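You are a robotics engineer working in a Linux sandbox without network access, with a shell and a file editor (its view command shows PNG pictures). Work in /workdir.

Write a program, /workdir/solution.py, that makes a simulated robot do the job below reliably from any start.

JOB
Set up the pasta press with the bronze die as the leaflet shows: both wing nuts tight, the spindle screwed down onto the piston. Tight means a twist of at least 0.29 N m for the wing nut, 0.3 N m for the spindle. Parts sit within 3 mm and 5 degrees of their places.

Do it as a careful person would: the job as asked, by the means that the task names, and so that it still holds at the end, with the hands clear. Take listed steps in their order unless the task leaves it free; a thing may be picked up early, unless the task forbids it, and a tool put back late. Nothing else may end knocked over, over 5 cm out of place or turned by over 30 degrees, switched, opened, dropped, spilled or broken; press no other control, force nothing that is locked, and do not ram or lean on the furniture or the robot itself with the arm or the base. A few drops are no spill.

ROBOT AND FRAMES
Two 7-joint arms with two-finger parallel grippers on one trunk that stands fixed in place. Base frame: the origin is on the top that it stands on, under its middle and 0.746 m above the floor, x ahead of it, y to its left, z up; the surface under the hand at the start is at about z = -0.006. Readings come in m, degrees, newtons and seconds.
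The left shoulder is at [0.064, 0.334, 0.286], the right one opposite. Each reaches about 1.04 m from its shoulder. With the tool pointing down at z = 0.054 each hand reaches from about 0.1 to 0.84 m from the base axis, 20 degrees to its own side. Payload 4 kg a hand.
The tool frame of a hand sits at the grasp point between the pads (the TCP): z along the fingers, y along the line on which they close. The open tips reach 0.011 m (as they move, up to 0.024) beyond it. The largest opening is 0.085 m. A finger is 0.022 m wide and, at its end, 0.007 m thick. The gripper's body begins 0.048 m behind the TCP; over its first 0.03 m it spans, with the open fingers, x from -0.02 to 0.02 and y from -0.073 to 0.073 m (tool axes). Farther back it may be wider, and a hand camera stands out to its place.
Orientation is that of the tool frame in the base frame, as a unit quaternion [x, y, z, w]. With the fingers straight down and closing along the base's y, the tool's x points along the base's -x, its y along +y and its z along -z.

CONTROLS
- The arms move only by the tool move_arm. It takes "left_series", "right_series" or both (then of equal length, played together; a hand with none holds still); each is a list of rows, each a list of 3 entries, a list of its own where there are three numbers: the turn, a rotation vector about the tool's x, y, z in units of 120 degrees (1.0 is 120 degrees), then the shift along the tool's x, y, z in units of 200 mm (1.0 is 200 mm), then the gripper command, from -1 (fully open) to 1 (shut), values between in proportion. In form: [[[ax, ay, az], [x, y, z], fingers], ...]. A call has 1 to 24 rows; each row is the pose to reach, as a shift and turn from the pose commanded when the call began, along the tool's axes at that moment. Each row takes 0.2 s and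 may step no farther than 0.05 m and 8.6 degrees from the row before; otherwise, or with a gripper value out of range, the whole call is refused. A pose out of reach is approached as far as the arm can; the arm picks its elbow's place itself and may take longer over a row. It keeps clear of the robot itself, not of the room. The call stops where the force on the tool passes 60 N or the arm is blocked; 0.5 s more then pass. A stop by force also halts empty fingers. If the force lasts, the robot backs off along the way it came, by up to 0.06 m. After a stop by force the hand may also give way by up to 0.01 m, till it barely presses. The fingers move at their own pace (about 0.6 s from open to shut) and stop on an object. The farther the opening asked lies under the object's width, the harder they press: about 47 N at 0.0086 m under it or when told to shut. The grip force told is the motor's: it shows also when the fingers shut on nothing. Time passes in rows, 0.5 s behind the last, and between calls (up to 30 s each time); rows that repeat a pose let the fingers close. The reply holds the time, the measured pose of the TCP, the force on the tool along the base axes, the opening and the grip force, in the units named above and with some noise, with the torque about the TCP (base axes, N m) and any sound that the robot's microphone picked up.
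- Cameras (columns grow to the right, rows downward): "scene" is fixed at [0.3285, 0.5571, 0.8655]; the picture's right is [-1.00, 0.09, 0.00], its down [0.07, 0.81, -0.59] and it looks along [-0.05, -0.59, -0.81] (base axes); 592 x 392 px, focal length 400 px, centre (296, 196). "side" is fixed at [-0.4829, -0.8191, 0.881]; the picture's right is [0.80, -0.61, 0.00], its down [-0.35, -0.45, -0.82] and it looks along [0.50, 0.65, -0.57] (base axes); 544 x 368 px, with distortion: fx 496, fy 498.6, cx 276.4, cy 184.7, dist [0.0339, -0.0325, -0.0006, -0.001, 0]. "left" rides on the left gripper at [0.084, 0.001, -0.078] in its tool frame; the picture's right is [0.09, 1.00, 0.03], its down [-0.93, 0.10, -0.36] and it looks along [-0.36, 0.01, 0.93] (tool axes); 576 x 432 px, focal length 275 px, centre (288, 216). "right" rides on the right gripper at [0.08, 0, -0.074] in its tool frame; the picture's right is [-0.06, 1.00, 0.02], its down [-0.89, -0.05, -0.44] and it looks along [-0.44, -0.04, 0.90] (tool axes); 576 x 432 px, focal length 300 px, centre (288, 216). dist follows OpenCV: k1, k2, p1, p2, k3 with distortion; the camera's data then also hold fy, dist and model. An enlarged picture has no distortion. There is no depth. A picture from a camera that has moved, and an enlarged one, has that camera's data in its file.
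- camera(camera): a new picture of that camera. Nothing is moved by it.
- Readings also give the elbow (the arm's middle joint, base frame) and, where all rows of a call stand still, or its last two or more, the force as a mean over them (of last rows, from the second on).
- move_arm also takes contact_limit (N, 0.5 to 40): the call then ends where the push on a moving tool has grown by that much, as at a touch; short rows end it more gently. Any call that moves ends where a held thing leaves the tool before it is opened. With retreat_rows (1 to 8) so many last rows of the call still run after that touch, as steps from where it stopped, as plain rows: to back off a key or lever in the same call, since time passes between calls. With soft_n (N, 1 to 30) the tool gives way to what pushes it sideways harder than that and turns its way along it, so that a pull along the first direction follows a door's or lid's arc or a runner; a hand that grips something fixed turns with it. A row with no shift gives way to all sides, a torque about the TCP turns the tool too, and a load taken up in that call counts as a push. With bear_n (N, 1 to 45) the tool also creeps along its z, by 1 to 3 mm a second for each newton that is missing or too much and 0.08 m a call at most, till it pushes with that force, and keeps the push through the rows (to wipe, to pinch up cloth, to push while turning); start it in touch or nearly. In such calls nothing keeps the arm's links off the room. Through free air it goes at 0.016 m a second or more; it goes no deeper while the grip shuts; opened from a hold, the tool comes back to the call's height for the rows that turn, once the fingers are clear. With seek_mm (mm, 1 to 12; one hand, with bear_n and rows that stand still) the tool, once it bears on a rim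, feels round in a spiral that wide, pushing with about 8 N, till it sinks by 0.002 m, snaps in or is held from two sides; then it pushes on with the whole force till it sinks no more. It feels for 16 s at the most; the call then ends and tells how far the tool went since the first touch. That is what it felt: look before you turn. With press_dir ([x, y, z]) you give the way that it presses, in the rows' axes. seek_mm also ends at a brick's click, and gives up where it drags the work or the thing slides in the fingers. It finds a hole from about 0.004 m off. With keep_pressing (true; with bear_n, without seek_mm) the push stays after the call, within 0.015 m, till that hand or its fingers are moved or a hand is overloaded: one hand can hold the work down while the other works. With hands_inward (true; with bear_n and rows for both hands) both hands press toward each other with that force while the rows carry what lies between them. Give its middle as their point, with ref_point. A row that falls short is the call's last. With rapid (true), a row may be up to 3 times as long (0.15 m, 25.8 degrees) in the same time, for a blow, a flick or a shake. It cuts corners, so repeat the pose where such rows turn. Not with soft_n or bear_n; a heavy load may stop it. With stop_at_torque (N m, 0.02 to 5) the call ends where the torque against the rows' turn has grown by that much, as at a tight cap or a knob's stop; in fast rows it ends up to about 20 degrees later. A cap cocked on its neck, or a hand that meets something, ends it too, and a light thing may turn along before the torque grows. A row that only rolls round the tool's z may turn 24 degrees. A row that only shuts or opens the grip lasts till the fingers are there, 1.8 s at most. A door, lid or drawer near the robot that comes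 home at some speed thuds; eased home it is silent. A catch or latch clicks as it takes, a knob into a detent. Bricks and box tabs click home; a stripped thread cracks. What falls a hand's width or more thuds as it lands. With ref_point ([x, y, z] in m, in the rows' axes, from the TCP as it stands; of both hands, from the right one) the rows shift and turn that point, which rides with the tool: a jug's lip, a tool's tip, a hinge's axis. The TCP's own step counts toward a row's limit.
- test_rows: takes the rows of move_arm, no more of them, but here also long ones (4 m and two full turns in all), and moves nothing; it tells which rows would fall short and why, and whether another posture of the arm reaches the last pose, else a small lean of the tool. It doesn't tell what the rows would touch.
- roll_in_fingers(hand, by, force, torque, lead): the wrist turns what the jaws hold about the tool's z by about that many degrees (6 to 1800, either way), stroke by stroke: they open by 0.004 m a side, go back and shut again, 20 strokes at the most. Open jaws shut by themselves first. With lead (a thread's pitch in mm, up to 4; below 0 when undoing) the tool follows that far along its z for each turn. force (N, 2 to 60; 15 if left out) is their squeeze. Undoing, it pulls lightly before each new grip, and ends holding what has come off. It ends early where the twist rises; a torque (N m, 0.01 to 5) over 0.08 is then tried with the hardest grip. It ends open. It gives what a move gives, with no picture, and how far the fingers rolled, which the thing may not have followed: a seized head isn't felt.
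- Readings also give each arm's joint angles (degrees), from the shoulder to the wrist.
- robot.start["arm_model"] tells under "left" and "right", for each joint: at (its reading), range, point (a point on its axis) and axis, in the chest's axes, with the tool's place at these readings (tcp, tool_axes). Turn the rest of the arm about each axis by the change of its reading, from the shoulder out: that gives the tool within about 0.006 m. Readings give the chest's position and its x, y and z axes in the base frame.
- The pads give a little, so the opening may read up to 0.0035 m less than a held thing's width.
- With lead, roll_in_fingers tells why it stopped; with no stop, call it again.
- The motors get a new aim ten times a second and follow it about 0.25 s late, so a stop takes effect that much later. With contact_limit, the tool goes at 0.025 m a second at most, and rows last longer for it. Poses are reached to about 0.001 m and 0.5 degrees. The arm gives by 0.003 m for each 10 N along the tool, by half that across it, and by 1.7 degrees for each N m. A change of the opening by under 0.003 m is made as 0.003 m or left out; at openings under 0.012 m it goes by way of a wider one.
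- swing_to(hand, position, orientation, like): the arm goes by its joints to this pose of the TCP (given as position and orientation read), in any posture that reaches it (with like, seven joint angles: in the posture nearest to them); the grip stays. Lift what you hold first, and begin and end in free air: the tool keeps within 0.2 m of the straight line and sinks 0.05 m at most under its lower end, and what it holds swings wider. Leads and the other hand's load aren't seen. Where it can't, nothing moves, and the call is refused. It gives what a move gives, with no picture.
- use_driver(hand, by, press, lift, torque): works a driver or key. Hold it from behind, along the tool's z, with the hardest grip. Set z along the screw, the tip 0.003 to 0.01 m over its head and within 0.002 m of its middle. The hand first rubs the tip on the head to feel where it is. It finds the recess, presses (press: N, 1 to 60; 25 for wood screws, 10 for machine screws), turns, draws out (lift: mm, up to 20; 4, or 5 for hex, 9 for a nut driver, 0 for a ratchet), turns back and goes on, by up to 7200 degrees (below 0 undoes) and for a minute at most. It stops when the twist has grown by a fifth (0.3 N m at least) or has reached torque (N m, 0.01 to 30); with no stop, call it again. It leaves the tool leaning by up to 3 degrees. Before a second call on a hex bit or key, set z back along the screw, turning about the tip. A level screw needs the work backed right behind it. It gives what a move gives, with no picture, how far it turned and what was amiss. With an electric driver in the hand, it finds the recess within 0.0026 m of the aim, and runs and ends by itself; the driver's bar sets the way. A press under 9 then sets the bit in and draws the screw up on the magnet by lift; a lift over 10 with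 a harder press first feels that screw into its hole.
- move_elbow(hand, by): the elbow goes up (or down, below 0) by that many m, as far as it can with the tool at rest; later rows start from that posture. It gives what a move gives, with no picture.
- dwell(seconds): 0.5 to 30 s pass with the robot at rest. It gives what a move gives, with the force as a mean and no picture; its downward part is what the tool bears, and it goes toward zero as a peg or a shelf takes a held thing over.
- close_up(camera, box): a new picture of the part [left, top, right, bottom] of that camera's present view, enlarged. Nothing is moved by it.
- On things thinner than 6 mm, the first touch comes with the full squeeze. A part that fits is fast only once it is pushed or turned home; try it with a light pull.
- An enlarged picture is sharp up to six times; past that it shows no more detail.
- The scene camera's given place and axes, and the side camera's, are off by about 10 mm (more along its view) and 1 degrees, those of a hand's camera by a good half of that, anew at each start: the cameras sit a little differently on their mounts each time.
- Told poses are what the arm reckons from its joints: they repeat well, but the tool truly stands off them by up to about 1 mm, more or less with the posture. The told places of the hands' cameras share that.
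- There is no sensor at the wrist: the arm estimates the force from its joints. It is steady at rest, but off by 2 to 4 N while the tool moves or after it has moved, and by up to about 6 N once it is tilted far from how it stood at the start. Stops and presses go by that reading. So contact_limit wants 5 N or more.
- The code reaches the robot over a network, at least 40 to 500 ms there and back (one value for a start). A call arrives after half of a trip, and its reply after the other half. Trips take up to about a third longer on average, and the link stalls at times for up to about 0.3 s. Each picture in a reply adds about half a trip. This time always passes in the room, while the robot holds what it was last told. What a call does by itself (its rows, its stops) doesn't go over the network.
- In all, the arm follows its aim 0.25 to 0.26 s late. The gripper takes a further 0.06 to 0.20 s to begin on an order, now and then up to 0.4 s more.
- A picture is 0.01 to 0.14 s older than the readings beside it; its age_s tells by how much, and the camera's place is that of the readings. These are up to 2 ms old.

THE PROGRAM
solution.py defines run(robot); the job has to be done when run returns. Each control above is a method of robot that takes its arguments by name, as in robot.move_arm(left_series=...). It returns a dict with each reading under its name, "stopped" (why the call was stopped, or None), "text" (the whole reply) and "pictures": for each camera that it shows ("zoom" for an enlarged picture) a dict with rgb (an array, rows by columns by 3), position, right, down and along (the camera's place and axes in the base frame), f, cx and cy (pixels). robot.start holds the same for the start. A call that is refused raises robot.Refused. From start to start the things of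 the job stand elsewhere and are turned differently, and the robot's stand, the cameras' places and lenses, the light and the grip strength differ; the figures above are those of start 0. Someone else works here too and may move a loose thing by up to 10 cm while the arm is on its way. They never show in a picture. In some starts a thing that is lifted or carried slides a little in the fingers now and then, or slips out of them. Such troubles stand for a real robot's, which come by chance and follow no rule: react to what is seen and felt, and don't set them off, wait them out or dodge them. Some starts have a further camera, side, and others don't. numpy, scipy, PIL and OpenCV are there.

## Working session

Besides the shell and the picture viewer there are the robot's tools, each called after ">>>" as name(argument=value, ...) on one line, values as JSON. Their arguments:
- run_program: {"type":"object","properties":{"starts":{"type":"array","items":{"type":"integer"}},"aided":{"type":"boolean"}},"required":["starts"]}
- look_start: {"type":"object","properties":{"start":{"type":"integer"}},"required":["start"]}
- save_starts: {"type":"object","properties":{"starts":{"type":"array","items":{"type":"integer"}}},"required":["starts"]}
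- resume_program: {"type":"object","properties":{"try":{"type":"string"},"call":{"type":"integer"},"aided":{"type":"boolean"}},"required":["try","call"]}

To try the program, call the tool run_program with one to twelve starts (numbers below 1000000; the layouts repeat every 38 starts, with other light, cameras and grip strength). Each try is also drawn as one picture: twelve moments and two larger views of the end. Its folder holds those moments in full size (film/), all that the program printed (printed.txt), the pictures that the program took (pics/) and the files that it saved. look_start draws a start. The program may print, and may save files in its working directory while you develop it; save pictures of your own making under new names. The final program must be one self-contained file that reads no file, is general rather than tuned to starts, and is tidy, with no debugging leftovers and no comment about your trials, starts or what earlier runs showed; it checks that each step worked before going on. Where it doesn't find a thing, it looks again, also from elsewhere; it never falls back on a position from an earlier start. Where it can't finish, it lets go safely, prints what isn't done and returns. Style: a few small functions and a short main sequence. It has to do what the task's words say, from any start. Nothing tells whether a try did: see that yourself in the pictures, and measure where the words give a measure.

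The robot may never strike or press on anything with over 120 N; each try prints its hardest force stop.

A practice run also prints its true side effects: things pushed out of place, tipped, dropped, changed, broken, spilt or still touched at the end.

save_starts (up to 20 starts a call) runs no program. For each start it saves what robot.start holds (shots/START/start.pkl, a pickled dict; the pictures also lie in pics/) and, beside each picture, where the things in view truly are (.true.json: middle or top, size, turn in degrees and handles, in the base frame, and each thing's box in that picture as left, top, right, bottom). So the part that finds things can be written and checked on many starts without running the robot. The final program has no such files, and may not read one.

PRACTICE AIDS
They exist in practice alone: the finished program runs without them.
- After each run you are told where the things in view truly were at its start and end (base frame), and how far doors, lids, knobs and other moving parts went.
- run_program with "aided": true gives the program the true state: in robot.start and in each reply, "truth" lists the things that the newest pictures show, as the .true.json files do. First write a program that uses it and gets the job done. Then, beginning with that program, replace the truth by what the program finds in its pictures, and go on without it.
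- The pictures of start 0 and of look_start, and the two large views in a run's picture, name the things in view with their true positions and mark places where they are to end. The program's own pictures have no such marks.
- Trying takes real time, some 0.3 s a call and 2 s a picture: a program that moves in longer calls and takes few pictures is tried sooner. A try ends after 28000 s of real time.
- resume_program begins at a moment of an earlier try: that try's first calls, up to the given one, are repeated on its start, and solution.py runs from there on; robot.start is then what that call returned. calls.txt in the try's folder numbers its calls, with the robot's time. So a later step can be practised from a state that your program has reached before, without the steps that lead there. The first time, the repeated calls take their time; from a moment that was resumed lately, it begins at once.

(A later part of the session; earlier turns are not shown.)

View /workdir/v/a.png

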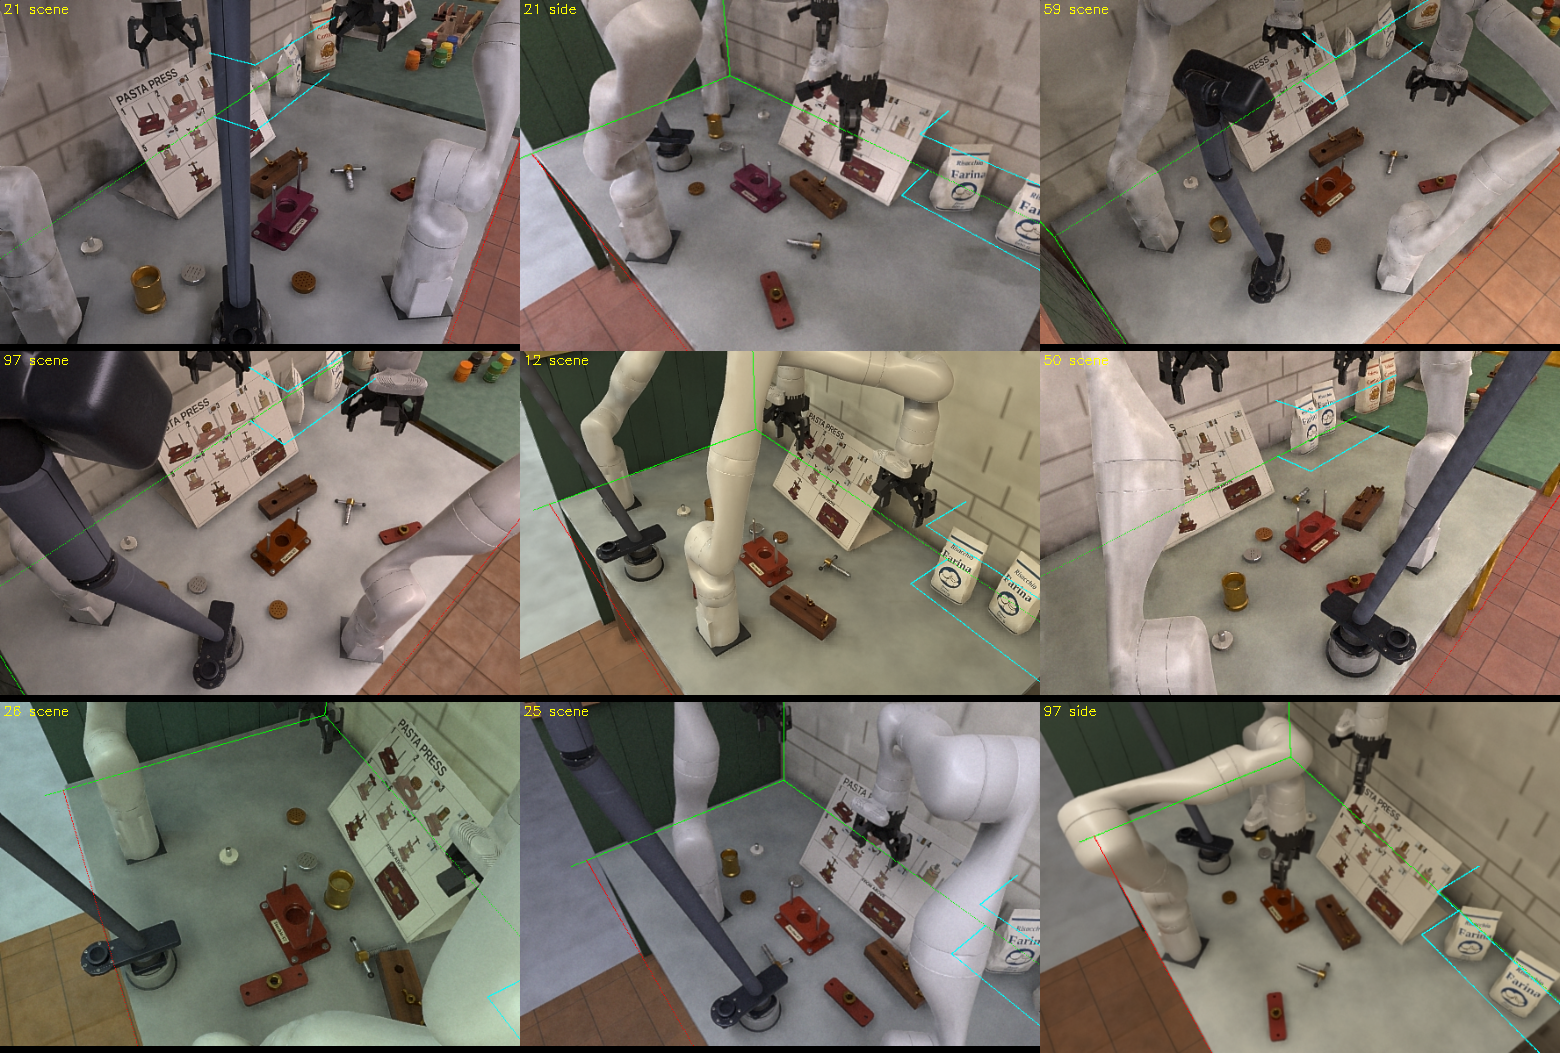

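```bash
cd /workdir; wc -l src/*.py; cat src/a_head.py src/b_shapes.py
```

```text
   85 src/a_head.py
  181 src/b_shapes.py
  227 src/c_vision.py
  189 src/d_arm.py
   86 src/dev.py
  260 src/e_bench.py
  290 src/f_handling.py
  247 src/g_job.py
   18 src/x_exp.py
   32 src/x_jump.py
    5 src/x_res.py
    3 src/x_state.py
   18 src/x_topple.py
    6 src/x_wing.py
 1647 total
"""Sets up the pasta press: die, barrel, piston, yoke, two wing nuts, spindle.

Things are found by matching the edges of simple shape models in the pictures of the hand
cameras, which are first calibrated on the press's stand. Poses are 4 x 4 matrices in the
base frame. Lengths are in metres and angles in degrees; shapes are given in millimetres.
"""
import contextlib
import functools
import itertools
from dataclasses import dataclass, field, replace

import cv2
import numpy as np
from numpy.linalg import inv, norm
from scipy.spatial import ConvexHull
from scipy.spatial.transform import Rotation

MM = 0.001
BOTH = (1, -1)


class Trouble(Exception):
    """A step did not work."""


# ---------------------------------------------------------------- poses

def shift(x=0.0, y=0.0, z=0.0):
    pose = np.eye(4)
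    pose[:3, 3] = x, y, z
    return pose


def turn(axes, *angles):
    """Turns about the named axes, each carried along by the turns before it."""
    pose = np.eye(4)
    for axis, angle in zip(axes, np.radians(angles)):
        i, j = {"x": (1, 2), "y": (2, 0), "z": (0, 1)}[axis]
        cos, sin = np.cos(angle), np.sin(angle)
        pose[:, [i, j]] = pose[:, [i, j]] @ [[cos, -sin], [sin, cos]]
    return pose


def make_pose(position, rotation):
    pose = shift(*position)
    pose[:3, :3] = rotation.as_matrix()
    return pose


def from_vector(vector):
    return make_pose(vector[:3], Rotation.from_rotvec(vector[3:], degrees=True))


def to_vector(pose):
    return np.r_[pose[:3, 3], Rotation.from_matrix(pose[:3, :3]).as_rotvec(degrees=True)]


def apply(pose, points):
    return np.asarray(points) @ pose[:3, :3].T + pose[:3, 3]


def apart(a, b):
    return norm(a[:3, 3] - b[:3, 3])


def tilt(pose):
    return np.degrees(np.arccos(np.clip(pose[2, 2], -1, 1)))


def pointing_down(point, yaw, pitch=0.0):
    return shift(*point) @ turn("zy", yaw, 180 + pitch)


def stride(start, end, step=0.035, angle=8.0):
    """How many rows the way from start to end takes."""
    way = to_vector(inv(start) @ end)
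    return max(norm(way[:3]) / step, norm(way[3:]) / angle)


def line(start, end, step=0.04, angle=8.4):
    """Evenly spaced poses after start, up to end."""
    way, count = to_vector(inv(start) @ end), int(stride(start, end, step, angle)) + 1
    return [start @ from_vector(way * k / count) for k in range(1, count + 1)]


# ---------------------------------------------------------------- shapes

# A colour is a range of hues and a range of saturations.
BRASS, BRONZE, WOOD = (27, 65, 0.25, 1), (15, 62, 0.25, 1), (5, 35, 0.2, 1)
PAINT, GREY = (-55, 32, 0.17, 1), (-180, 180, 0, 0.2)


@dataclass(eq=False)
class Solid:
    """A profile of (radius, height) pairs swept round a rectangle with these half sides."""
    profile: list
    core: tuple = (0, 0)
    at: tuple = (0, 0, 0)
    lean: float = 0
    colour: tuple = None
    hole: bool = False

    def __post_init__(self):
        self.radii, self.levels = np.transpose(self.profile).astype(float)
        self.frame = shift(*self.at) @ turn("y", self.lean)

    def distance(self, points):
        points = apply(inv(self.frame), points)
        x, y = abs(points[..., 0]) - self.core[0], abs(points[..., 1]) - self.core[1]
        z = points[..., 2]
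        side = np.hypot(np.maximum(x, 0), np.maximum(y, 0)) + np.minimum(np.maximum(x, y), 0)
        side -= np.interp(z, self.levels, self.radii)
        ends = np.maximum(self.levels[0] - z, z - self.levels[-1])
        return np.where(ends < 0.1, side, np.inf) if self.hole else np.maximum(side, ends)

    def ring(self, radius, level):
        """Short strokes (pairs of points) round the solid at one level."""
        angles = (np.arange(129) + 0.5) * np.pi / 64
        circle = np.c_[np.cos(angles), np.sin(angles)]
        outline = radius * circle + self.core * np.sign(circle)
        arc = np.r_[0, np.cumsum(norm(np.diff(outline, axis=0), axis=1))]
        stops = np.linspace(0, arc[-1], 4 * int(1.2 * arc[-1] ** 0.5), endpoint=False)[:, None] + [0, 0.1]
        return np.dstack([*(np.interp(stops, arc, side) for side in outline.T), np.full(stops.shape, level)])

    def rims(self):
        return apply(self.frame, np.vstack([self.ring(*corner) for corner in self.profile]))

    def edges(self, eye):
        """The rims, and the flanks that a round solid shows to the eye."""
        x, y, _ = apply(inv(self.frame), eye)
        strokes = [self.rims]
        for (radius, low), (_, high) in itertools.pairwise(self.profile):
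            if self.hole or any(self.core) or high - low < 4 or np.hypot(x, y) <= radius:
                continue
            for angle in np.arctan2(y, x) + np.arccos(radius / np.hypot(x, y)) * np.array([1, -1]):
                heights = np.arange(low + 1.5, high - 1, 2.5)[:, None, None] + [[0], [0.1]]
                foot = radius * np.array([np.cos(angle), np.sin(angle), 0])
                strokes.append(apply(self.frame, foot + heights * [0, 0, 1]))
        return np.vstack(strokes)


class Ball(Solid):
    def distance(self, points):
        return norm(points - self.at, axis=-1) - self.radii[0]

    def edges(self, eye):
        facing = Rotation.align_vectors([eye - self.at], [[0, 0, 1]])[0]
        return apply(make_pose(self.at, facing), self.ring(*self.profile[0]))


class Plate(Solid):
    """A convex outline of (x, z) corners, as thick as the core is wide."""

    def sides(self):
        return ConvexHull(self.profile).equations.T

    def distance(self, points):
        return np.maximum((points[..., ::2] @ self.sides[:2] + self.sides[2]).max(axis=-1), abs(points[..., 1]) - self.core[1])

    def rims(self):
        corners = np.arange(len(self.profile))
        stops = np.arange(0.1, len(corners), 0.2)[:, None] + [0, 0.01]
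        x, z = (np.interp(stops, corners, side, period=len(corners)) for side in (self.radii, self.levels))
        return np.vstack([np.dstack([x, np.full(x.shape, s * self.core[1]), z]) for s in BOTH])


def box(half_x, half_y, low, high, corner=0.5, **options):
    return Solid([(corner, low), (corner, high)], (half_x - corner, half_y - corner), **options)


def rod(radius, *levels, **options):
    return Solid([(radius, level) for level in levels], **options)


DIE = [(24.2, 0), (25, 0.8), (25, 13.2), (24.2, 14)]
WING = [(7, 2), (14, 6), (20.4, 13.5), (20.4, 21.3), (15.2, 22.5), (7, 11.5)]
SHAPES = {
    "stand": [box(84, 48, 0, 7, 10), box(70, 38, 44, 56, 8, colour=PAINT),
              Solid([(21, 44), (21, 51), (25.5, 51), (25.5, 54.5), (26.6, 56)], hole=True),
              *(Solid([(4, 56), (4, 152), (3, 153.5)], at=(56 * s, 0, 0)) for s in BOTH),
              *(rod(7, 7, 8, at=(72 * s, 36 * t, 0)) for s in BOTH for t in BOTH)],
    "bronze die": [Solid(DIE, colour=BRONZE)],
    "steel die": [Solid(DIE, colour=GREY)],
    "barrel": [Solid([(30, 0), (30, 12), (27, 15), (27, 70), (28, 71), (28, 76)], colour=BRASS),
               Solid([(23.4, 51), (23.4, 74.7), (24.7, 76)], hole=True), Solid([(26.8, 0), (25.5, 1.5), (25.5, 9)], hole=True)],
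    "piston": [Solid([(22.3, 0), (23.3, 1), (23.3, 11), (22.3, 12)], colour=GREY), Solid([(7, 12), (7, 34.5), (5.5, 36)])],
    "yoke": [box(68, 22, 0, 12, 9, colour=PAINT), Solid([(15, 12), (15, 29), (14, 30)], colour=BRASS),
             rod(8, 0, 30, hole=True), *(rod(4.3, 0, 12, at=(56 * s, 0, 0), hole=True) for s in BOTH)],
    "wing nut": [Solid([(8.5, 0), (8.5, 11.2), (7.8, 12)], colour=BRONZE), rod(4.3, 0, 12, hole=True),
                 *(Plate(np.array(WING) * (s, 1), (0, 1.7), colour=BRONZE) for s in BOTH)],
    "spindle": [Solid([(5.5, 0), (7.5, 2), (7.5, 70)], colour=GREY),
                Solid([(11.7, 70), (13, 71.3), (13, 88.7), (11.7, 90)], colour=BRASS),
                rod(4.5, -37, 37, at=(0, 0, 80), lean=90),
                *(Ball([(7, 0)], at=(42 * s, 0, 80)) for s in BOTH)],
    "block": [box(95, 32, 0, 34, 3, colour=WOOD)],
    "table": [box(900, 900, -50, 0), box(50, 900, 0, 900, at=(490, 0, 0)), box(900, 50, 0, 900, at=(0, 710, 0)),
              box(100, 250, 0, 210, at=(380, -560, 0))],
    "trunk": [rod(54, 0, 35, 70), box(74, 27, 70, 107, 5),
              *(rod(50, *range(0, 700, 50), at=(60, 330 * s, 0)) for s in BOTH)],
    "leaflet": [box(141, 200, -2, 0, at=(66, 0, 125), lean=-62),
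                box(33, 56, -10, 0, at=(21, -95, 40), lean=-62, colour=PAINT)],
}


@dataclass(eq=False)
class Thing:
    """A shape of some size at some pose."""
    name: str
    pose: np.ndarray = field(default_factory=shift)
    size: float = 1.0
    solids: list = None

    def __post_init__(self):
        self.solids = self.solids or SHAPES[self.name]

    @property
    def frame(self):
        """Takes the shape's millimetres to the base frame."""
        return self.pose @ np.diag([self.size * MM] * 3 + [1])

    @property
    def is_round(self):
        return not any(any(solid.core + solid.at) for solid in self.solids)

    def spot(self, x=0, y=0, z=0):
        return self.pose @ shift(*np.array([x, y, z]) * self.size * MM)

    def at(self, pose):
        return replace(self, pose=pose)

    def points(self):
        return apply(self.frame, np.vstack([solid.rims[:, 0] for solid in self.solids]))

    def middle(self):
        points = self.points()
        return (points.min(axis=0) + points.max(axis=0)) / 2

    def distance(self, points):
        points = apply(inv(self.frame), points)
        body = np.min([solid.distance(points) for solid in self.solids if not solid.hole], axis=0)
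        holes = [-solid.distance(points) for solid in self.solids if solid.hole]
        return np.max([body, *holes], axis=0) * self.size * MM

    def edges(self, eye, others=()):
        """The strokes along the edges that the eye can see past the thing itself and the others."""
        strokes = apply(self.frame, np.vstack([s.edges(apply(inv(self.frame), eye)) for s in self.solids]))
        lengths = np.geomspace(5e-4, min(0.15, 0.6 * norm(eye - strokes.mean(axis=(0, 1)))), 50)
        for thing in (self, *others):
            sight = eye - strokes[:, :1]
            rays = strokes[:, :1] + sight / norm(sight, axis=2, keepdims=True) * lengths[:, None]
            strokes = strokes[(thing.distance(rays) > -0.1 * MM).all(axis=1)]
        return strokes


def gap(thing, others):
    """The least distance between a thing and any of the others."""
    points, least = thing.points(), 1.0
    for other in others:
        distance = other.distance(points).min()
        least = min(least, distance, thing.distance(other.points()).min() if distance < 0.04 else 1.0)
    return least
```

```bash
cd /workdir; cat src/c_vision.py
```

```text
# ---------------------------------------------------------------- vision

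FRAME = np.array([576, 432])

# How well a thing's edges must agree with the pictures for it to count as seen, and as surely seen.
SEEN, SURE = 0.55, 0.68
FEWEST_STROKES = 90
SMALL_SPINS, ALL_SPINS = (0, 9, -9), range(0, 180, 12)


def edge_field(image):
    """The edges of an image as complex numbers: twice their angle, with a strength of 0 to 1."""
    slope = (cv2.Sobel(image, -1, 1, 0) + 1j * cv2.Sobel(image, -1, 0, 1)) / 8
    edges = -(slope ** 2).mean(axis=2)
    return edges * (1 / (abs(edges) + (0.012 * (image.mean(axis=2) + 40)) ** 2))


def sample(image, pixels, outside=0.0):
    return cv2.remap(image, pixels.astype(np.float32), None, cv2.INTER_LINEAR, borderValue=[outside] * 3)


def has_colour(image, colour):
    hue, saturation, _ = cv2.split(cv2.cvtColor(image, cv2.COLOR_RGB2HSV))
    hue = (hue + 180) % 360 - 180
    return (colour[0] <= hue) & (hue <= colour[1]) & (colour[2] <= saturation) & (saturation <= colour[3])


def directions(strokes):
    """The directions of strokes in their first two coordinates, as complex numbers."""
    along = (strokes[:, 1, :2] - strokes[:, 0, :2]) @ [1, 1j]
    return along / (abs(along) + 1e-12)


def told_pose(data):
    return make_pose(data["position"], Rotation.from_matrix(np.c_[data["right"], data["down"], data["along"]]))


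class Picture:
    """A picture from a hand's camera."""

    def __init__(self, data, arm):
        self.arm, self.hand, self.told = arm, arm.hand, arm.offset @ told_pose(data)
        self.focal, self.centre = data["f"], np.array([data["cx"], data["cy"]]) - 0.5
        self.image = cv2.GaussianBlur(data["rgb"].astype(np.float32) + 1, (0, 0), 0.9)

    @property
    def camera(self):
        return self.told @ self.arm.camera_error

    def project(self, points):
        points = apply(inv(self.camera), points)
        return self.centre + self.focal * points[..., :2] / np.maximum(points[..., 2:], 0.01)

    def scenery(self):
        """The image without its colour cast, and with the fingers blanked out."""
        image = self.image / np.median(self.image / self.image.mean(axis=2, keepdims=True), axis=(0, 1))
        for solid in self.hand.solids[-8:]:
            corners = self.project(apply(self.hand.frame, solid.rims[:, 0]))
            cv2.fillConvexPoly(image, cv2.convexHull(corners.astype(np.int32)), [np.nan] * 3)
        return image


class Map:
    """The pictures laid onto level planes, in which things are sought by their shape from above."""

    def __init__(self, pictures, middle, reach, cell):
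        self.pictures, self.cell, self.floor = pictures, cell, middle[2]
        sides = [centre + np.arange(-half, half, cell) for centre, half in zip(middle, reach)]
        self.grid = np.dstack(np.meshgrid(*sides, self.floor))
        self.layers = {}
        self.on_table = (cv2.blur(self.layer(0, GREY), [round(0.25 / cell)] * 2) > 0.4) & (self.grid[..., 0] > 0)

    def layer(self, level, colour):
        """The mean edges, or the mean share of a colour, so many double cells over the floor."""
        total, count = 0, 0
        for picture in self.pictures:
            image = sample(picture.scenery, picture.project(self.grid + [0, 0, 2 * level * self.cell]), np.nan)
            edges = edge_field(image)
            seen = np.isfinite(edges)
            total = total + np.where(seen, has_colour(np.nan_to_num(image), colour) if colour else edges, 0)
            count = count + seen
        return (total / np.maximum(count, 1)).astype(np.float32 if colour else np.complex64)

    def gather(self, cells, points, colour=None):
        """For each point of a shape, what the layers hold there when the shape is put at each of the cells."""
        for x, y, z in np.rint(points / self.cell / [1, 1, 2]).astype(int):
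            if (z, colour) not in self.layers:
                self.layers[z, colour] = self.layer(z, colour)
            yield self.layers[z, colour].take(cells + y * self.grid.shape[1] + x, mode="clip")

    def covered(self, things):
        mask = np.zeros(self.grid.shape[:2], np.uint8)
        for thing in things:
            corners = (thing.points() - self.grid[0, 0])[:, :2] / self.cell
            cv2.fillConvexPoly(mask, cv2.convexHull(corners.astype(np.int32)), 1)
        return mask > 0

    def find(self, thing, poses, others=(), support=None):
        """Tries the poses all over the table or the support, clear of the others; gives the best score and the thing as found."""
        grid = self.grid.reshape(-1, 3)
        free = np.flatnonzero((self.covered([support]) if support else self.on_table) & ~self.covered(others))
        best = 0.0, thing
        for face, yaws in poses:
            shape = thing.at(face)
            strokes = shape.edges(np.array([0, 0, 3.0]))
            strokes = strokes[np.ptp(strokes[..., 2], axis=1) < 0.9 * norm(np.ptp(strokes, axis=1), axis=1)]
            strokes = strokes[::len(strokes) // 150 + 1]
            patches = colour_patches(shape)
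            for yaw in yaws:
                spin = turn("z", yaw)
                cells, shares = free, np.ones(len(free))
                for colour, points in patches.items():
                    shares = shares * (sum(self.gather(cells, apply(spin, points), colour)) / len(points)) ** (1 / len(patches))
                    cells, shares = cells[shares > 0.4], shares[shares > 0.4]
                turned = apply(spin, strokes)
                wanted = directions(turned).conj().astype(np.complex64) ** 2
                scores = shares ** 0.5 * sum(map(np.multiply, self.gather(cells, turned[:, 0]), wanted)).real / len(turned)
                if scores.max(initial=0) > best[0]:
                    best = scores.max(), thing.at(shift(*grid[cells[scores.argmax()]]) @ spin @ face)
        return best


def colour_patches(thing):
    """For each colour of a thing, a dozen points that show it from above."""
    low, high = thing.points().min(axis=0), thing.points().max(axis=0)
    places = np.random.default_rng(0).uniform(low, high, (500, 1, 3)) * [1, 1, 0]
    columns = places + np.linspace(high[2], low[2], 60)[:, None] * [0, 0, 1]
    inside = thing.distance(columns) < -MM
    tops = columns[np.arange(len(columns)), inside.argmax(axis=1)][inside.any(axis=1)]
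    patches = {}
    for colour in (BRASS, BRONZE, PAINT, WOOD, GREY):
        within = [s.distance(apply(inv(thing.frame), tops)) < 0 for s in thing.solids if s.colour == colour]
        if np.any(within):
            patches[colour] = tops[np.any(within, axis=0)][:12]
    return patches


class Outline:
    """The edges of a thing that one picture should show."""

    def __init__(self, thing, picture, others):
        strokes = thing.edges(picture.camera[:3, 3], [picture.hand, *others])
        strokes = strokes[(abs(picture.project(strokes[:, 0]) - FRAME / 2) < FRAME / 2 - 4).all(axis=1)]
        self.thing, self.picture, self.strokes = thing, picture, apply(inv(thing.frame), strokes)
        self.zoom = picture.focal / apart(thing.pose, picture.camera)
        self.along = directions(picture.project(strokes))
        self.across = np.c_[self.along.imag, -self.along.real]

    def pixels(self):
        return self.picture.project(apply(self.thing.frame, self.strokes[:, 0]))

    def support(self, slides, blur=0.7):
        """How well the picture's edges run along each stroke (columns) for each slide of it (rows)."""
        edges = edge_field(self.picture.image)
        edges = cv2.GaussianBlur(np.dstack([edges.real, edges.imag]), (0, 0), blur)
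        return (sample(edges, self.pixels() + slides * self.zoom) @ [1, 1j] * self.along.conj() ** 2).real

    def agreement(self):
        return self.support(np.linspace(-0.6, 0.6, 7)[:, None, None] * MM * self.across).max(axis=0).mean()

    def rough_misses(self, slack):
        """The misses across the edges, and their weights, from the best slide of the whole outline."""
        slides = np.array(list(itertools.product(np.linspace(-slack, slack, 31), repeat=2)))
        best = slides[self.support(slides[:, None], max(0.7, slack * self.zoom / 25)).sum(axis=1).argmax()]
        return self.across @ best * self.zoom, np.ones(len(self.across))

    def fine_misses(self, spread):
        """The misses across the edges, and their weights, from the sharp changes near each stroke."""
        spread = max(spread * self.zoom, 0.7)
        steps = np.arange(-int(6 * spread) - 4, int(6 * spread) + 5) / 2
        cuts = sample(self.picture.image, self.pixels()[:, None] + self.across[:, None] * steps[:, None])
        change = norm(cuts[:, 2:] - cuts[:, :-2], axis=2) / (cuts.mean(axis=(1, 2))[:, None] + 40)
        before, peak, after = change[:, :-2], change[:, 1:-1], change[:, 2:]
        places = steps[2:-2] + 0.25 * np.clip((after - before) / np.maximum(2 * peak - before - after, 1e-6), -1, 1)
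        weights = ((peak >= before) & (peak > after)) * peak ** 3 / (peak ** 2 + 0.036 ** 2)
        weights = weights * np.exp(-0.5 * (places / spread) ** 2)
        total = weights.sum(axis=1) + 1e-9
        return (weights * places).sum(axis=1) / total, total / (total + 0.03)


def fit(thing, pictures, freedom, slack, others=(), pivot=None):
    """Moves a thing onto its edges in the pictures and tells how well they agree, from 0 to 1.

    freedom: how far it may shift (3) and turn (3) in the pivot's axes, how much its size may change,
    and how far the camera may shift (3) and turn (3) on its mount. slack: how far off it may be.
    """
    freedom = np.r_[freedom, np.zeros(13 - len(freedom))]
    free, arm = np.flatnonzero(freedom), pictures[0].arm
    pose, size, camera_error = thing.pose, thing.size, arm.camera_error
    pivot = shift(*pose[:3, 3]) if pivot is None else pivot

    def adopt(values):
        change = np.zeros(13)
        change[free] = values * freedom[free]
        thing.pose, thing.size = pivot @ from_vector(change[:6]) @ inv(pivot) @ pose, size + change[6]
        arm.camera_error = camera_error @ from_vector(change[7:])
        return np.concatenate([(o.pixels() * o.across).sum(axis=1) for o in outlines])

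    values, unit = np.zeros(len(free)), np.eye(len(free))
    for spreads in ([0], [1.5, 1.5, 1, 1, 0.7, 0.7], [0.5] * 4 + [0.3] * 6):
        outlines = [o for o in (Outline(thing, p, others) for p in pictures) if len(o.strokes) > FEWEST_STROKES]
        if not outlines:
            return 0.0
        for spread in np.array(spreads) * MM:
            misses, weights = np.hstack([o.fine_misses(spread) if spread else o.rough_misses(slack) for o in outlines])
            noise = np.concatenate([np.full(len(o.strokes), 2 * np.hypot(o.zoom * (spread or MM), 0.7)) for o in outlines])
            weights = np.sqrt(weights) / noise
            here = adopt(values)
            slopes = np.transpose([(adopt(values + 1e-3 * axis) - here) / 1e-3 * weights for axis in unit])
            values += np.linalg.lstsq(np.r_[slopes, unit], np.r_[misses * weights, -values], rcond=None)[0]
            adopt(values)
    return float(np.mean([o.agreement() for o in outlines]))


def recognise(thing, pictures, freedom, slack, pivot, others=(), spins=SMALL_SPINS):
    """Notes the exact pose of a thing that is about where it should be, if perhaps spun; gives the agreement, or 0."""
    if thing.is_round and tilt(inv(pivot) @ thing.pose) < 20:
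        spins, freedom = [0], freedom[:5]
    start, best = thing.pose, SEEN
    for spin, nod in itertools.product(spins, (0, 5, -5) if freedom[4] > 1 else [0]):
        guess = thing.at(pivot @ turn("y", nod) @ inv(pivot) @ start @ turn("z", spin))
        if (agreement := fit(guess, pictures, freedom, slack, others, pivot)) > best + 0.02:
            thing.pose, best = guess.pose, agreement
    return best if best > SEEN else 0.0
```

```bash
cd /workdir; cat src/d_arm.py src/e_bench.py
```

```text
# ---------------------------------------------------------------- arms

SHOULDER = np.array([0.06, 0.33, 0.286])
UPPER_ARM, FOREARM, WRIST = 0.4208, 0.3143, 0.3095
LEAST_ANGLES, MOST_ANGLES = np.array([[0, 0, 0, 15, 0, 10, 0], [120, 120, 0, 142, 90, 113, 160]])
FULLY_OPEN = 0.085
TOUCH = 8
PLAY = np.array([0.6 * MM] * 3 + [0.3] * 3)


def finger_reach(opening):
    """How far the fingertips stand out beyond the TCP."""
    return np.sqrt(0.05715 ** 2 - (opening / 2 - 0.0062) ** 2) - 0.0328


@functools.cache
def hand_shape(opening):
    half, tip = opening / 2 / MM, finger_reach(opening) / MM
    solids = [box(20, 44, -90, -48, 5), rod(40, -125, -105, -85), rod(47, *range(-365, -120, 30)),
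              box(20, 20, -104, -62, 5, at=(83, 0, 0)), box(25, 45, -155, -120, 5, at=(57, 0, 0)),
              box(12, 18, -102, -62, 3, at=(-45, 0, 0))]
    for s in BOTH:
        solids += [box(11, 3.3, tip - 38, tip, at=(0, s * (half + 3.3), 0)),
                   box(8, 3.3, tip - 42, tip - 6, at=(0, s * (half + 9.6), 0)),
                   box(18, 17, -60, tip - 40, 3, at=(0, s * (half + 17), 0)),
                   box(18, 12, -100, tip - 58, 3, at=(0, s * (50 + 0.28 * half), 0))]
    return Thing("hand", solids=solids)


class Arm:
    """One arm with its camera.

    load is the thing in its fingers, at its pose in the tool frame. offset makes its poses agree with the other arm's.
    """

    def __init__(self, robot, side):
        self.robot, self.side, self.sign = robot, side, 1 if side == "left" else -1
        self.reply, self.grip, self.load = robot.start, FULLY_OPEN, None
        self.shoulder, self.offset = SHOULDER * [1, self.sign, 1], np.eye(4)
        data = robot.start["pictures"][side]
        self.mount, self.focal = inv(self.pose) @ told_pose(data), data["f"]
        self.camera_error, self.last_aim, self.caution = np.eye(4), self.pose, {}

    def reading(self, name):
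        return np.array(self.reply[f"{self.side}_{name}"])

    @property
    def pose(self):
        return self.offset @ make_pose(self.reading("position"), Rotation.from_quat(self.reading("orientation")))

    @property
    def aim(self):
        """The commanded pose, from which rows count: it lies within the motors' play of the measured one."""
        return self.pose @ from_vector(np.clip(to_vector(inv(self.pose) @ self.last_aim), -PLAY, PLAY))

    @property
    def opening(self):
        return float(self.reading("gripper_width"))

    @property
    def hand(self):
        return hand_shape(self.opening).at(self.pose)

    @property
    def carried(self):
        return self.load.at(self.pose @ self.load.pose)

    def polar(self, pose):
        """A pose as the wrist's heading, reach and height, the tool's lean, and its roll from the heading."""
        x, y, z = apply(pose, [0, 0, -WRIST]) - self.shoulder
        heading = np.degrees(np.arctan2(y, x))
        relative = turn("xz", 180, -heading) @ pose
        return np.r_[heading, np.hypot(x, y), z, Rotation.from_matrix(relative[:3, :3]).as_euler("XYZ", degrees=True)]

    def from_polar(self, heading, reach, height, *angles):
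        wrist = shift(*self.shoulder) @ turn("z", heading) @ shift(reach, 0, height)
        return wrist @ turn("xxyz", 180, *angles) @ shift(z=WRIST)

    def roll(self, pose):
        return self.polar(pose)[5]

    def joints_for(self, pose):
        """Roughly the joint angles that reach a pose with the elbow up."""
        heading, reach, height, *_ = self.polar(pose)
        cosine = (reach ** 2 + height ** 2 - UPPER_ARM ** 2 - FOREARM ** 2) / (2 * UPPER_ARM * FOREARM)
        bend = np.arccos(np.clip(cosine, -1, 1))
        lean = np.arctan2(reach, height) - np.arctan2(FOREARM * np.sin(bend), UPPER_ARM + FOREARM * np.cos(bend))
        lean, bend = np.degrees([lean, bend])
        hand = turn("yz", -lean - bend, -heading) @ pose
        swivel, roll = self.sign * np.degrees(np.arctan2([hand[1, 2], -hand[2, 1]], [hand[0, 2], hand[2, 0]]))
        return np.array([-self.sign * heading, lean, 0, bend, swivel, tilt(hand), roll])

    def reaches(self, pose):
        _, reach, _, _, _, roll = self.polar(pose)
        joints = abs(self.joints_for(pose))
        return reach > 0.15 and abs(roll) < 160 and all(LEAST_ANGLES <= joints) and all(joints <= MOST_ANGLES)

    def eased(self, pose, level):
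        """An upright pose at that level which is near the given one and well within reach."""
        heading, reach, _, _, _, roll = self.polar(pose)
        return self.from_polar(*np.clip([heading, reach], [-55, 0.3], [55, 0.5]), level + WRIST - SHOULDER[2], 0, 0, 0.8 * roll)

    def arc(self, *stops):
        """Poses that lead from stop to stop round the shoulder and never roll the wrist through its limit."""
        path = []
        for first, last in itertools.pairwise(map(self.polar, stops)):
            samples = [self.from_polar(*values) for values in np.linspace(first, last, 21)]
            count = 20 * max(stride(a, b) for a, b in itertools.pairwise(samples))
            path += [self.from_polar(*values) for values in np.linspace(first, last, int(count) + 2)[1:]]
        return path

    def ways(self, goal):
        """Ways to a goal, each as rise, passage and descent: first direct ones, then such as lead through easy poses."""
        for most_rise, level in itertools.product((0.4, 0.1, 0.01), np.arange(0.06, 0.42, 0.03)):
            up, down = (shift(z=np.clip(level - pose[2, 3], 0, most_rise)) @ pose for pose in (self.pose, goal))
            between = [self.eased(pose, level) for pose in (up, down) if most_rise < 0.4]
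            yield self.arc(self.pose, up), self.arc(up, *between, down), self.arc(down, goal)

    def rows(self, poses):
        ways = [to_vector(inv(self.aim) @ pose) for pose in poses]
        for before, way in itertools.pairwise(ways):
            if norm(way[3:] - before[3:]) > 180:
                way[3:] *= 1 - 360 / norm(way[3:])
        fingers = float(np.clip(1 - 2 * self.grip / FULLY_OPEN, -1, 1))
        return {f"{self.side}_series": [[list(way[3:] / 120), list(way[:3] / 0.2), fingers] for way in ways]}

    def can_follow(self, path):
        chosen = np.linspace(len(path) - 1, 0, 24).astype(int)[::-1]
        return "short" not in self.robot.test_rows(**self.rows([path[k] for k in chosen]))["text"]

    def run(self, poses, **options):
        """Takes the TCP through the poses, a row for each; gives the reason if it was stopped."""
        while poses:
            poses = line(self.aim, poses[0]) + poses[1:]
            batch, poses = poses[:24], poses[24:]
            self.reply = self.robot.move_arm(**self.rows(batch), **options)
            reason = self.reply["stopped"] or (apart(self.pose, batch[-1]) > 0.05 and "out of reach")
            self.last_aim = self.pose if reason else batch[-1]
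            if reason:
                return reason
        return None

    def go(self, poses, **options):
        """Runs through the poses and makes sure of the last. An arm that has once bumped feels its way from then on."""
        for way in (poses + poses[-1:], poses[-1:], poses[-1:]):
            if reason := self.run(way, **(self.caution | options)):
                if "passed its limit" in reason:
                    self.caution = {"contact_limit": 20}
                raise Trouble(f"the {self.side} arm stopped: {reason}")
            if apart(self.pose, poses[-1]) < 1.1 * MM:
                return
        if apart(self.pose, poses[-1]) > 3 * MM:
            raise Trouble(f"the {self.side} arm fell short")

        self.grip = opening
        self.run([self.aim] * 2)

    def swing(self, pose):
        """Goes to the pose in the posture that joints_for assumes."""
        orientation = Rotation.from_matrix(pose[:3, :3]).as_quat()
        with contextlib.suppress(self.robot.Refused):
            self.reply = self.robot.swing_to(hand=self.side, position=list(pose[:3, 3]), orientation=list(orientation),
                                             like=list(self.joints_for(pose)))
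            self.last_aim = self.pose

    def twist(self, angle, step, pivot=shift(), **options):
        """Turns the hand clockwise, a step in each row, about the z axis of a pivot in the tool frame."""
        angles = np.linspace(0, angle, int(abs(angle) / step) + 2)[1:]
        return self.run([self.aim @ pivot @ turn("z", a) @ inv(pivot) for a in angles], **options)

    def viewpoint(self, target, distance, yaw, pitch):
        """The tool pose that has the target in the middle of the picture."""
        return pointing_down(target, yaw * self.sign, pitch) @ shift(*-apply(self.mount, [0, 0, distance]))

    def look(self, target=None, width=None):
        """A whole picture, or one that is about so wide round a target."""
        if width is None:
            return Picture(self.robot.camera(camera=self.side)["pictures"][self.side], self)
        x, y, depth = apply(inv(self.pose @ self.mount @ self.camera_error), target)
        half = FRAME / 2 * np.clip(width * self.focal / depth / FRAME[0], 1 / 6, 1)
        middle = np.clip(FRAME / 2 + self.focal * np.array([x, y]) / depth, half, FRAME - half)
        reply = self.robot.close_up(camera=self.side, box=np.r_[middle - half, middle + half].tolist())
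        return Picture(reply["pictures"]["zoom"], self)

    def sight(self, thing):
        return self.look(thing.middle(), 2.7 * norm(thing.points() - thing.middle(), axis=1).max() + 0.03)


# ---------------------------------------------------------------- the bench

HALF_ROUND, ALL_ROUND = range(0, 180, 4), range(0, 360, 6)

# The area before the robot in which the stand is sought.
SEARCH_MIDDLE, SEARCH_REACH = (0.3, -0.1, -0.006), (0.22, 0.45)

# The distances, yaws and pitches from which each camera looks at the stand.
STAND_VIEWS = [(0.32, 0, 30), (0.34, 20, -20), (0.27, 60, 0), (0.34, 135, -20), (0.3, 150, 20), (0.27, 195, 0), (0.27, 260, 0)]

# The tilts at which a thing may rest, each with the turns that are worth trying.
FACES = {
    "stand": {0: HALF_ROUND},
    "leaflet": {0: range(-24, 25, 2)},
    "block": {0: HALF_ROUND},
    "barrel": {0: [0]},
    "yoke": {0: HALF_ROUND},
    "bronze die": {0: [0]},
    "spindle": {0: HALF_ROUND, 86: ALL_ROUND},
    "piston": {0: [0]},
    "steel die": {0: [0]},
    "wing nut": {0: HALF_ROUND},
}

# The further tilts at which it may come to rest after a fall.
FALLEN = {"barrel": [92], "yoke": [90, 112], "wing nut": [90], "spindle": [180]}

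# The level of the flat top on which another thing may lie.
TOPS = {"block": 34, "stand": 56, "barrel": 76, "yoke": 12}


def is_lying(thing):
    return 45 < tilt(thing.pose) < 135


def resting_tilts(thing):
    return [*FACES[thing.name], *FALLEN.get(thing.name, [])]


def resting(thing, angle):
    """The pose of a thing that lies on the ground at that tilt."""
    points = thing.at(turn("x", angle)).points()
    return shift(y=-points[:, 1].mean(), z=-points[:, 2].min()) @ turn("x", angle) if angle else shift()


def faces(thing, fallen=False):
    """The poses in which a thing may rest, with their turns."""
    more = itertools.product(FALLEN.get(thing.name, []) if fallen else [], np.reshape(ALL_ROUND, (6, -1)))
    return [(resting(thing, angle), yaws) for angle, yaws in [*FACES[thing.name].items(), *more]]


def find_sized(plan_view, name, sizes, others=()):
    """The best find of a thing whose size is not known."""
    things = [Thing(name, size=size) for size in sizes]
    return max((plan_view.find(thing, faces(thing), others) for thing in things), key=lambda find: find[0])[1]


class Bench:
    """The two arms, and what they have seen of the things on the table."""

    def __init__(self, robot):
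        self.arms = [Arm(robot, "left"), Arm(robot, "right")]
        self.stand = Thing("stand", shift(*SEARCH_MIDDLE) @ turn("z", 90))
        self.fixed, self.built, self.loose = [], [], []

    @property
    def table(self):
        """The table top with the walls and stores round it; the stand is bolted square to it."""
        return Thing("table", self.stand.pose @ turn("z", -90))

    def others(self, thing=None):
        return [other for other in self.fixed + self.built + self.loose if other is not thing]

    def partner(self, arm):
        return self.arms[arm is self.arms[0]]

    def arms_for(self, point):
        """Both arms, first the one that reaches the point with more ease."""
        return sorted(self.arms, key=lambda arm: abs(norm((point - arm.shoulder)[:2]) - 0.35))

    def obstacles(self, thing=None):
        return [self.table, Thing("trunk"), *self.others(thing)]

    def rest(self, arm):
        return pointing_down([0.38, self.stand.pose[1, 3] + 0.46 * arm.sign, 0.38], 90 * arm.sign)

    def park(self, arm):
        if apart(arm.pose, self.rest(arm)) > 0.02:
            self.fly(arm, self.rest(arm))
            arm.swing(self.rest(arm))

    def risk(self, bodies, passage, descent):
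        """How much room the bodies lack, summed over a passage; endless if they would touch something."""
        total = 0.0
        for count, pose in enumerate(passage + descent):
            room = min(gap(body.at(pose @ body.pose), self.obstacles()) for body in bodies)
            if room < 0.5 * MM:
                return np.inf
            total += max(0.02 - room, 0) if count < len(passage) else 0
        return total

    def clear_ways(self, arm, goal, bodies):
        """The ways to a goal that have ample room, lowest first; then the tighter ones."""
        tight = []
        for rise, passage, descent in arm.ways(goal):
            risk = self.risk(bodies, passage, descent) if all(map(arm.reaches, passage[2:-2])) else np.inf
            if risk == 0:
                yield rise, passage + descent
            elif risk < np.inf:
                tight.append((risk, rise, passage + descent))
        yield from (way[1:] for way in sorted(tight, key=lambda way: way[0]))

    def fly(self, arm, goal, opening=FULLY_OPEN):
        """Takes the hand to the goal; empty fingers go to that opening once they are up."""
        bodies = [hand_shape(arm.opening), arm.load] if arm.load else [hand_shape(opening)]
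        for rise, onward in self.clear_ways(arm, goal, bodies):
            if arm.can_follow(rise + onward):
                if arm.load or arm.grip == opening:
                    return arm.go(rise + onward)
                arm.go(rise)
                arm.set_grip(opening)
                return arm.go(onward)
        self.unwind(arm)
        raise Trouble(f"the {arm.side} arm finds no clear way")

    def unwind(self, arm):
        """Lifts the hand into free air, and there brings the arm back into its usual posture."""
        arm.run(line(arm.pose, shift(z=0.38 - arm.pose[2, 3]) @ arm.pose), contact_limit=20)
        if arm.pose[2, 3] > 0.28:
            arm.swing(arm.eased(arm.pose, 0.38))

    def travel(self, arm, goal, opening=FULLY_OPEN):
        self.park(self.partner(arm))
        self.fly(arm, goal, opening)

    def can_follow(self, arm, *stops):
        self.park(self.partner(arm))
        return arm.can_follow(arm.arc(arm.pose, *stops))

    def view(self, arms, target, distance, yaw, pitch, width=None):
        """A picture of the target, from as near to the wished direction as one of the arms can get."""
        changes = sorted(itertools.product(range(-180, 180, 20), range(-30, 31, 10)), key=norm)
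        for arm, (more_yaw, more_pitch) in itertools.product(arms, changes):
            pose = arm.viewpoint(target, distance, yaw + more_yaw, pitch + more_pitch)
            if arm.reaches(pose) and gap(arm.hand.at(pose), self.obstacles()) > 0.03 and self.can_follow(arm, pose):
                self.travel(arm, pose)
                return arm.look(target, width)
        raise Trouble("there is no way to look")

    def find_stand(self):
        """Finds the stand, which also gives the parts' size, and calibrates both cameras on it."""
        pictures = [self.view(self.arms, [x, 0, 0], 0.5, 0, 20) for x in (0.4, 0.2)]
        area = Map(pictures, self.stand.pose[:3, 3], SEARCH_REACH, 0.003)
        self.stand = find_sized(area, "stand", np.arange(0.94, 1.07, 0.03))
        self.fixed = [self.stand]
        for arm, size_freedom in zip(self.arms, (0.03, 0)):
            pictures = [p for p in pictures if p.arm is arm]
            pictures += [self.view([arm], self.stand.spot(z=85)[:3, 3], *view, 0.26) for view in STAND_VIEWS]
            seen = self.stand if size_freedom else self.stand.at(self.stand.pose)
            for slack in (0.018, 0.008, 0.004):
                agreement = fit(seen, pictures, [0.02, 0.02, 0.01, 0, 0, 5, size_freedom] + [0.005] * 3 + [0.6] * 3, slack)
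            if agreement < SURE:
                raise Trouble("the stand was not found")
            correction = shift(*(self.stand.pose - seen.pose)[:3, 3])
            arm.offset, arm.last_aim = correction @ arm.offset, correction @ arm.last_aim

    def survey(self):
        """A map of the whole table."""
        middle = self.stand.pose[:3, 3]
        pictures = [self.view([arm], middle + [x, y * arm.sign, 0], 0.48, yaw, pitch) for arm in self.arms[::-1]
                    for x, y, yaw, pitch in [(-0.12, 0.1, 0, 25), (0.1, 0.1, 0, 10), (0.12, 0.33, 30, 15), (-0.08, 0.33, 40, 30)]]
        return Map(pictures, middle, (0.36, 0.6), 0.002)

    def take_stock(self):
        """Finds the leaflet, which leans behind the stand, and then the things round it."""
        table = self.survey()
        foreground = Thing("foreground", self.table.pose, solids=[box(400, 900, 0, 1, at=(-290, 0, 0))])
        self.fixed = [self.stand, find_sized(table, "leaflet", np.arange(0.93, 1.18, 0.03), [foreground])]
        for name in ("block", "barrel", "yoke", "bronze die", "spindle", "piston", "steel die"):
            thing = Thing(name, size=self.stand.size)
            self.loose.append(table.find(thing, faces(thing), self.others())[1])

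    def named(self, name):
        return [thing for thing in self.loose if thing.name == name]

    def close_views(self, point, reach):
        """A map of the table round a point."""
        middle = np.r_[point[:2], self.stand.pose[2, 3]]
        pictures = [self.view(self.arms_for(point), middle + [0, 0, 0.02], 0.35, yaw, pitch, 2.7 * reach)
                    for yaw, pitch in [(10, 30), (150, 10)]]
        return Map(pictures, middle, (reach, reach), reach / 110)

    def refit(self, thing, pictures, lean, slack=0.005, rise=0.003, spins=SMALL_SPINS):
        """Tells whether a thing is about where it should be; if so, notes its exact pose."""
        pivot, freedom = shift(*thing.middle()), [0.004, 0.004, rise, lean, lean, 6]
        if is_lying(thing):
            heading = np.degrees(np.arctan2(thing.pose[0, 2], -thing.pose[1, 2]))
            slope = lean + 0.7 if len(pictures) > 1 else 0
            pivot, freedom = pivot @ turn("zx", heading, 90), [0.004, rise, 0.004, slope, 6, 4]
        return recognise(thing, pictures, freedom, slack, pivot, self.others(thing), spins)

    def refit_along(self, thing, pictures, rises):
        """Tells whether a thing is where it should be, if perhaps higher or lower; if so, notes its exact pose."""
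        start, sightings = thing.pose, [(0, thing.pose)]
        for rise in rises:
            thing.pose = shift(z=rise) @ start
            sightings.append((self.refit(thing, pictures, 3), thing.pose))
        agreement, thing.pose = max(sightings, key=lambda sighting: sighting[0])
        return agreement > 0

    def guesses(self, near, thing, supports):
        """The best find in a map for each way in which a thing may lie on the table or on one of the supports."""
        for face, yaws in faces(thing, fallen=True):
            yield near.find(thing, [(face, yaws)], self.others(thing))
            for support in supports:
                top = support.spot(z=TOPS[support.name])[2, 3]
                higher = [other for other in self.others(thing) if other.pose[2, 3] > top - 3 * MM]
                yield near.find(thing, [(shift(z=top - near.floor) @ face, yaws)], higher, support)

    def find_in(self, near, thing, supports=()):
        """Seeks a thing in a map from close by; if it is there, notes its pose."""
        finds = self.guesses(near, thing, [*self.named("block"), *supports])
        best = 0, thing.pose
        for score, found in sorted(finds, key=lambda find: -find[0]):
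            if score > max(best[0], 0.15):
                thing.pose = found.pose
                agreement = (self.refit(thing, near.pictures, 0, 0.003, 0.001)
                             or 0.8 * self.refit(thing, [near.pictures[-1].arm.sight(thing)], 0, 0.003, 0.001))
                best = max(best, (score * agreement ** 2, thing.pose), key=lambda sighting: sighting[0])
        thing.pose = best[1]
        return best[0] > 0

    def locate(self, thing):
        """Finds a thing near where it was last seen, or else anywhere on the table, the block or the press."""
        near = self.close_views(thing.middle(), 0.17)
        if self.find_in(near, thing) or self.refit(thing, near.pictures, 3):
            return
        table, ruled_out = self.survey(), []
        for _ in range(4):
            _, guess = table.find(thing, faces(thing, fallen=True), self.others(thing) + ruled_out)
            if self.find_in(self.close_views(guess.middle(), 0.12), thing):
                return
            ruled_out.append(Thing("ruled out", shift(*guess.middle()), solids=[rod(80, 0, 1)]))
        if any(self.find_in(self.close_views(block.middle(), 0.14), thing) for block in self.named("block")):
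            return
        near = self.close_views(self.stand.middle(), 0.15)
        supports = [part for part in [self.stand, *self.built] if part.name in TOPS]
        if not (self.find_in(near, thing, supports) or self.refit_along(thing, near.pictures, np.arange(-0.048, 0, 0.008))):
            raise Trouble(f"the {thing.name} was not found")

    def find_nuts(self):
        block, = self.named("block")
        near = self.close_views(block.middle(), 0.12)
        for _ in BOTH:
            nut = Thing("wing nut", block.pose, block.size)
            if not self.find_in(near, nut):
                self.locate(nut)
            self.loose.append(nut)
```

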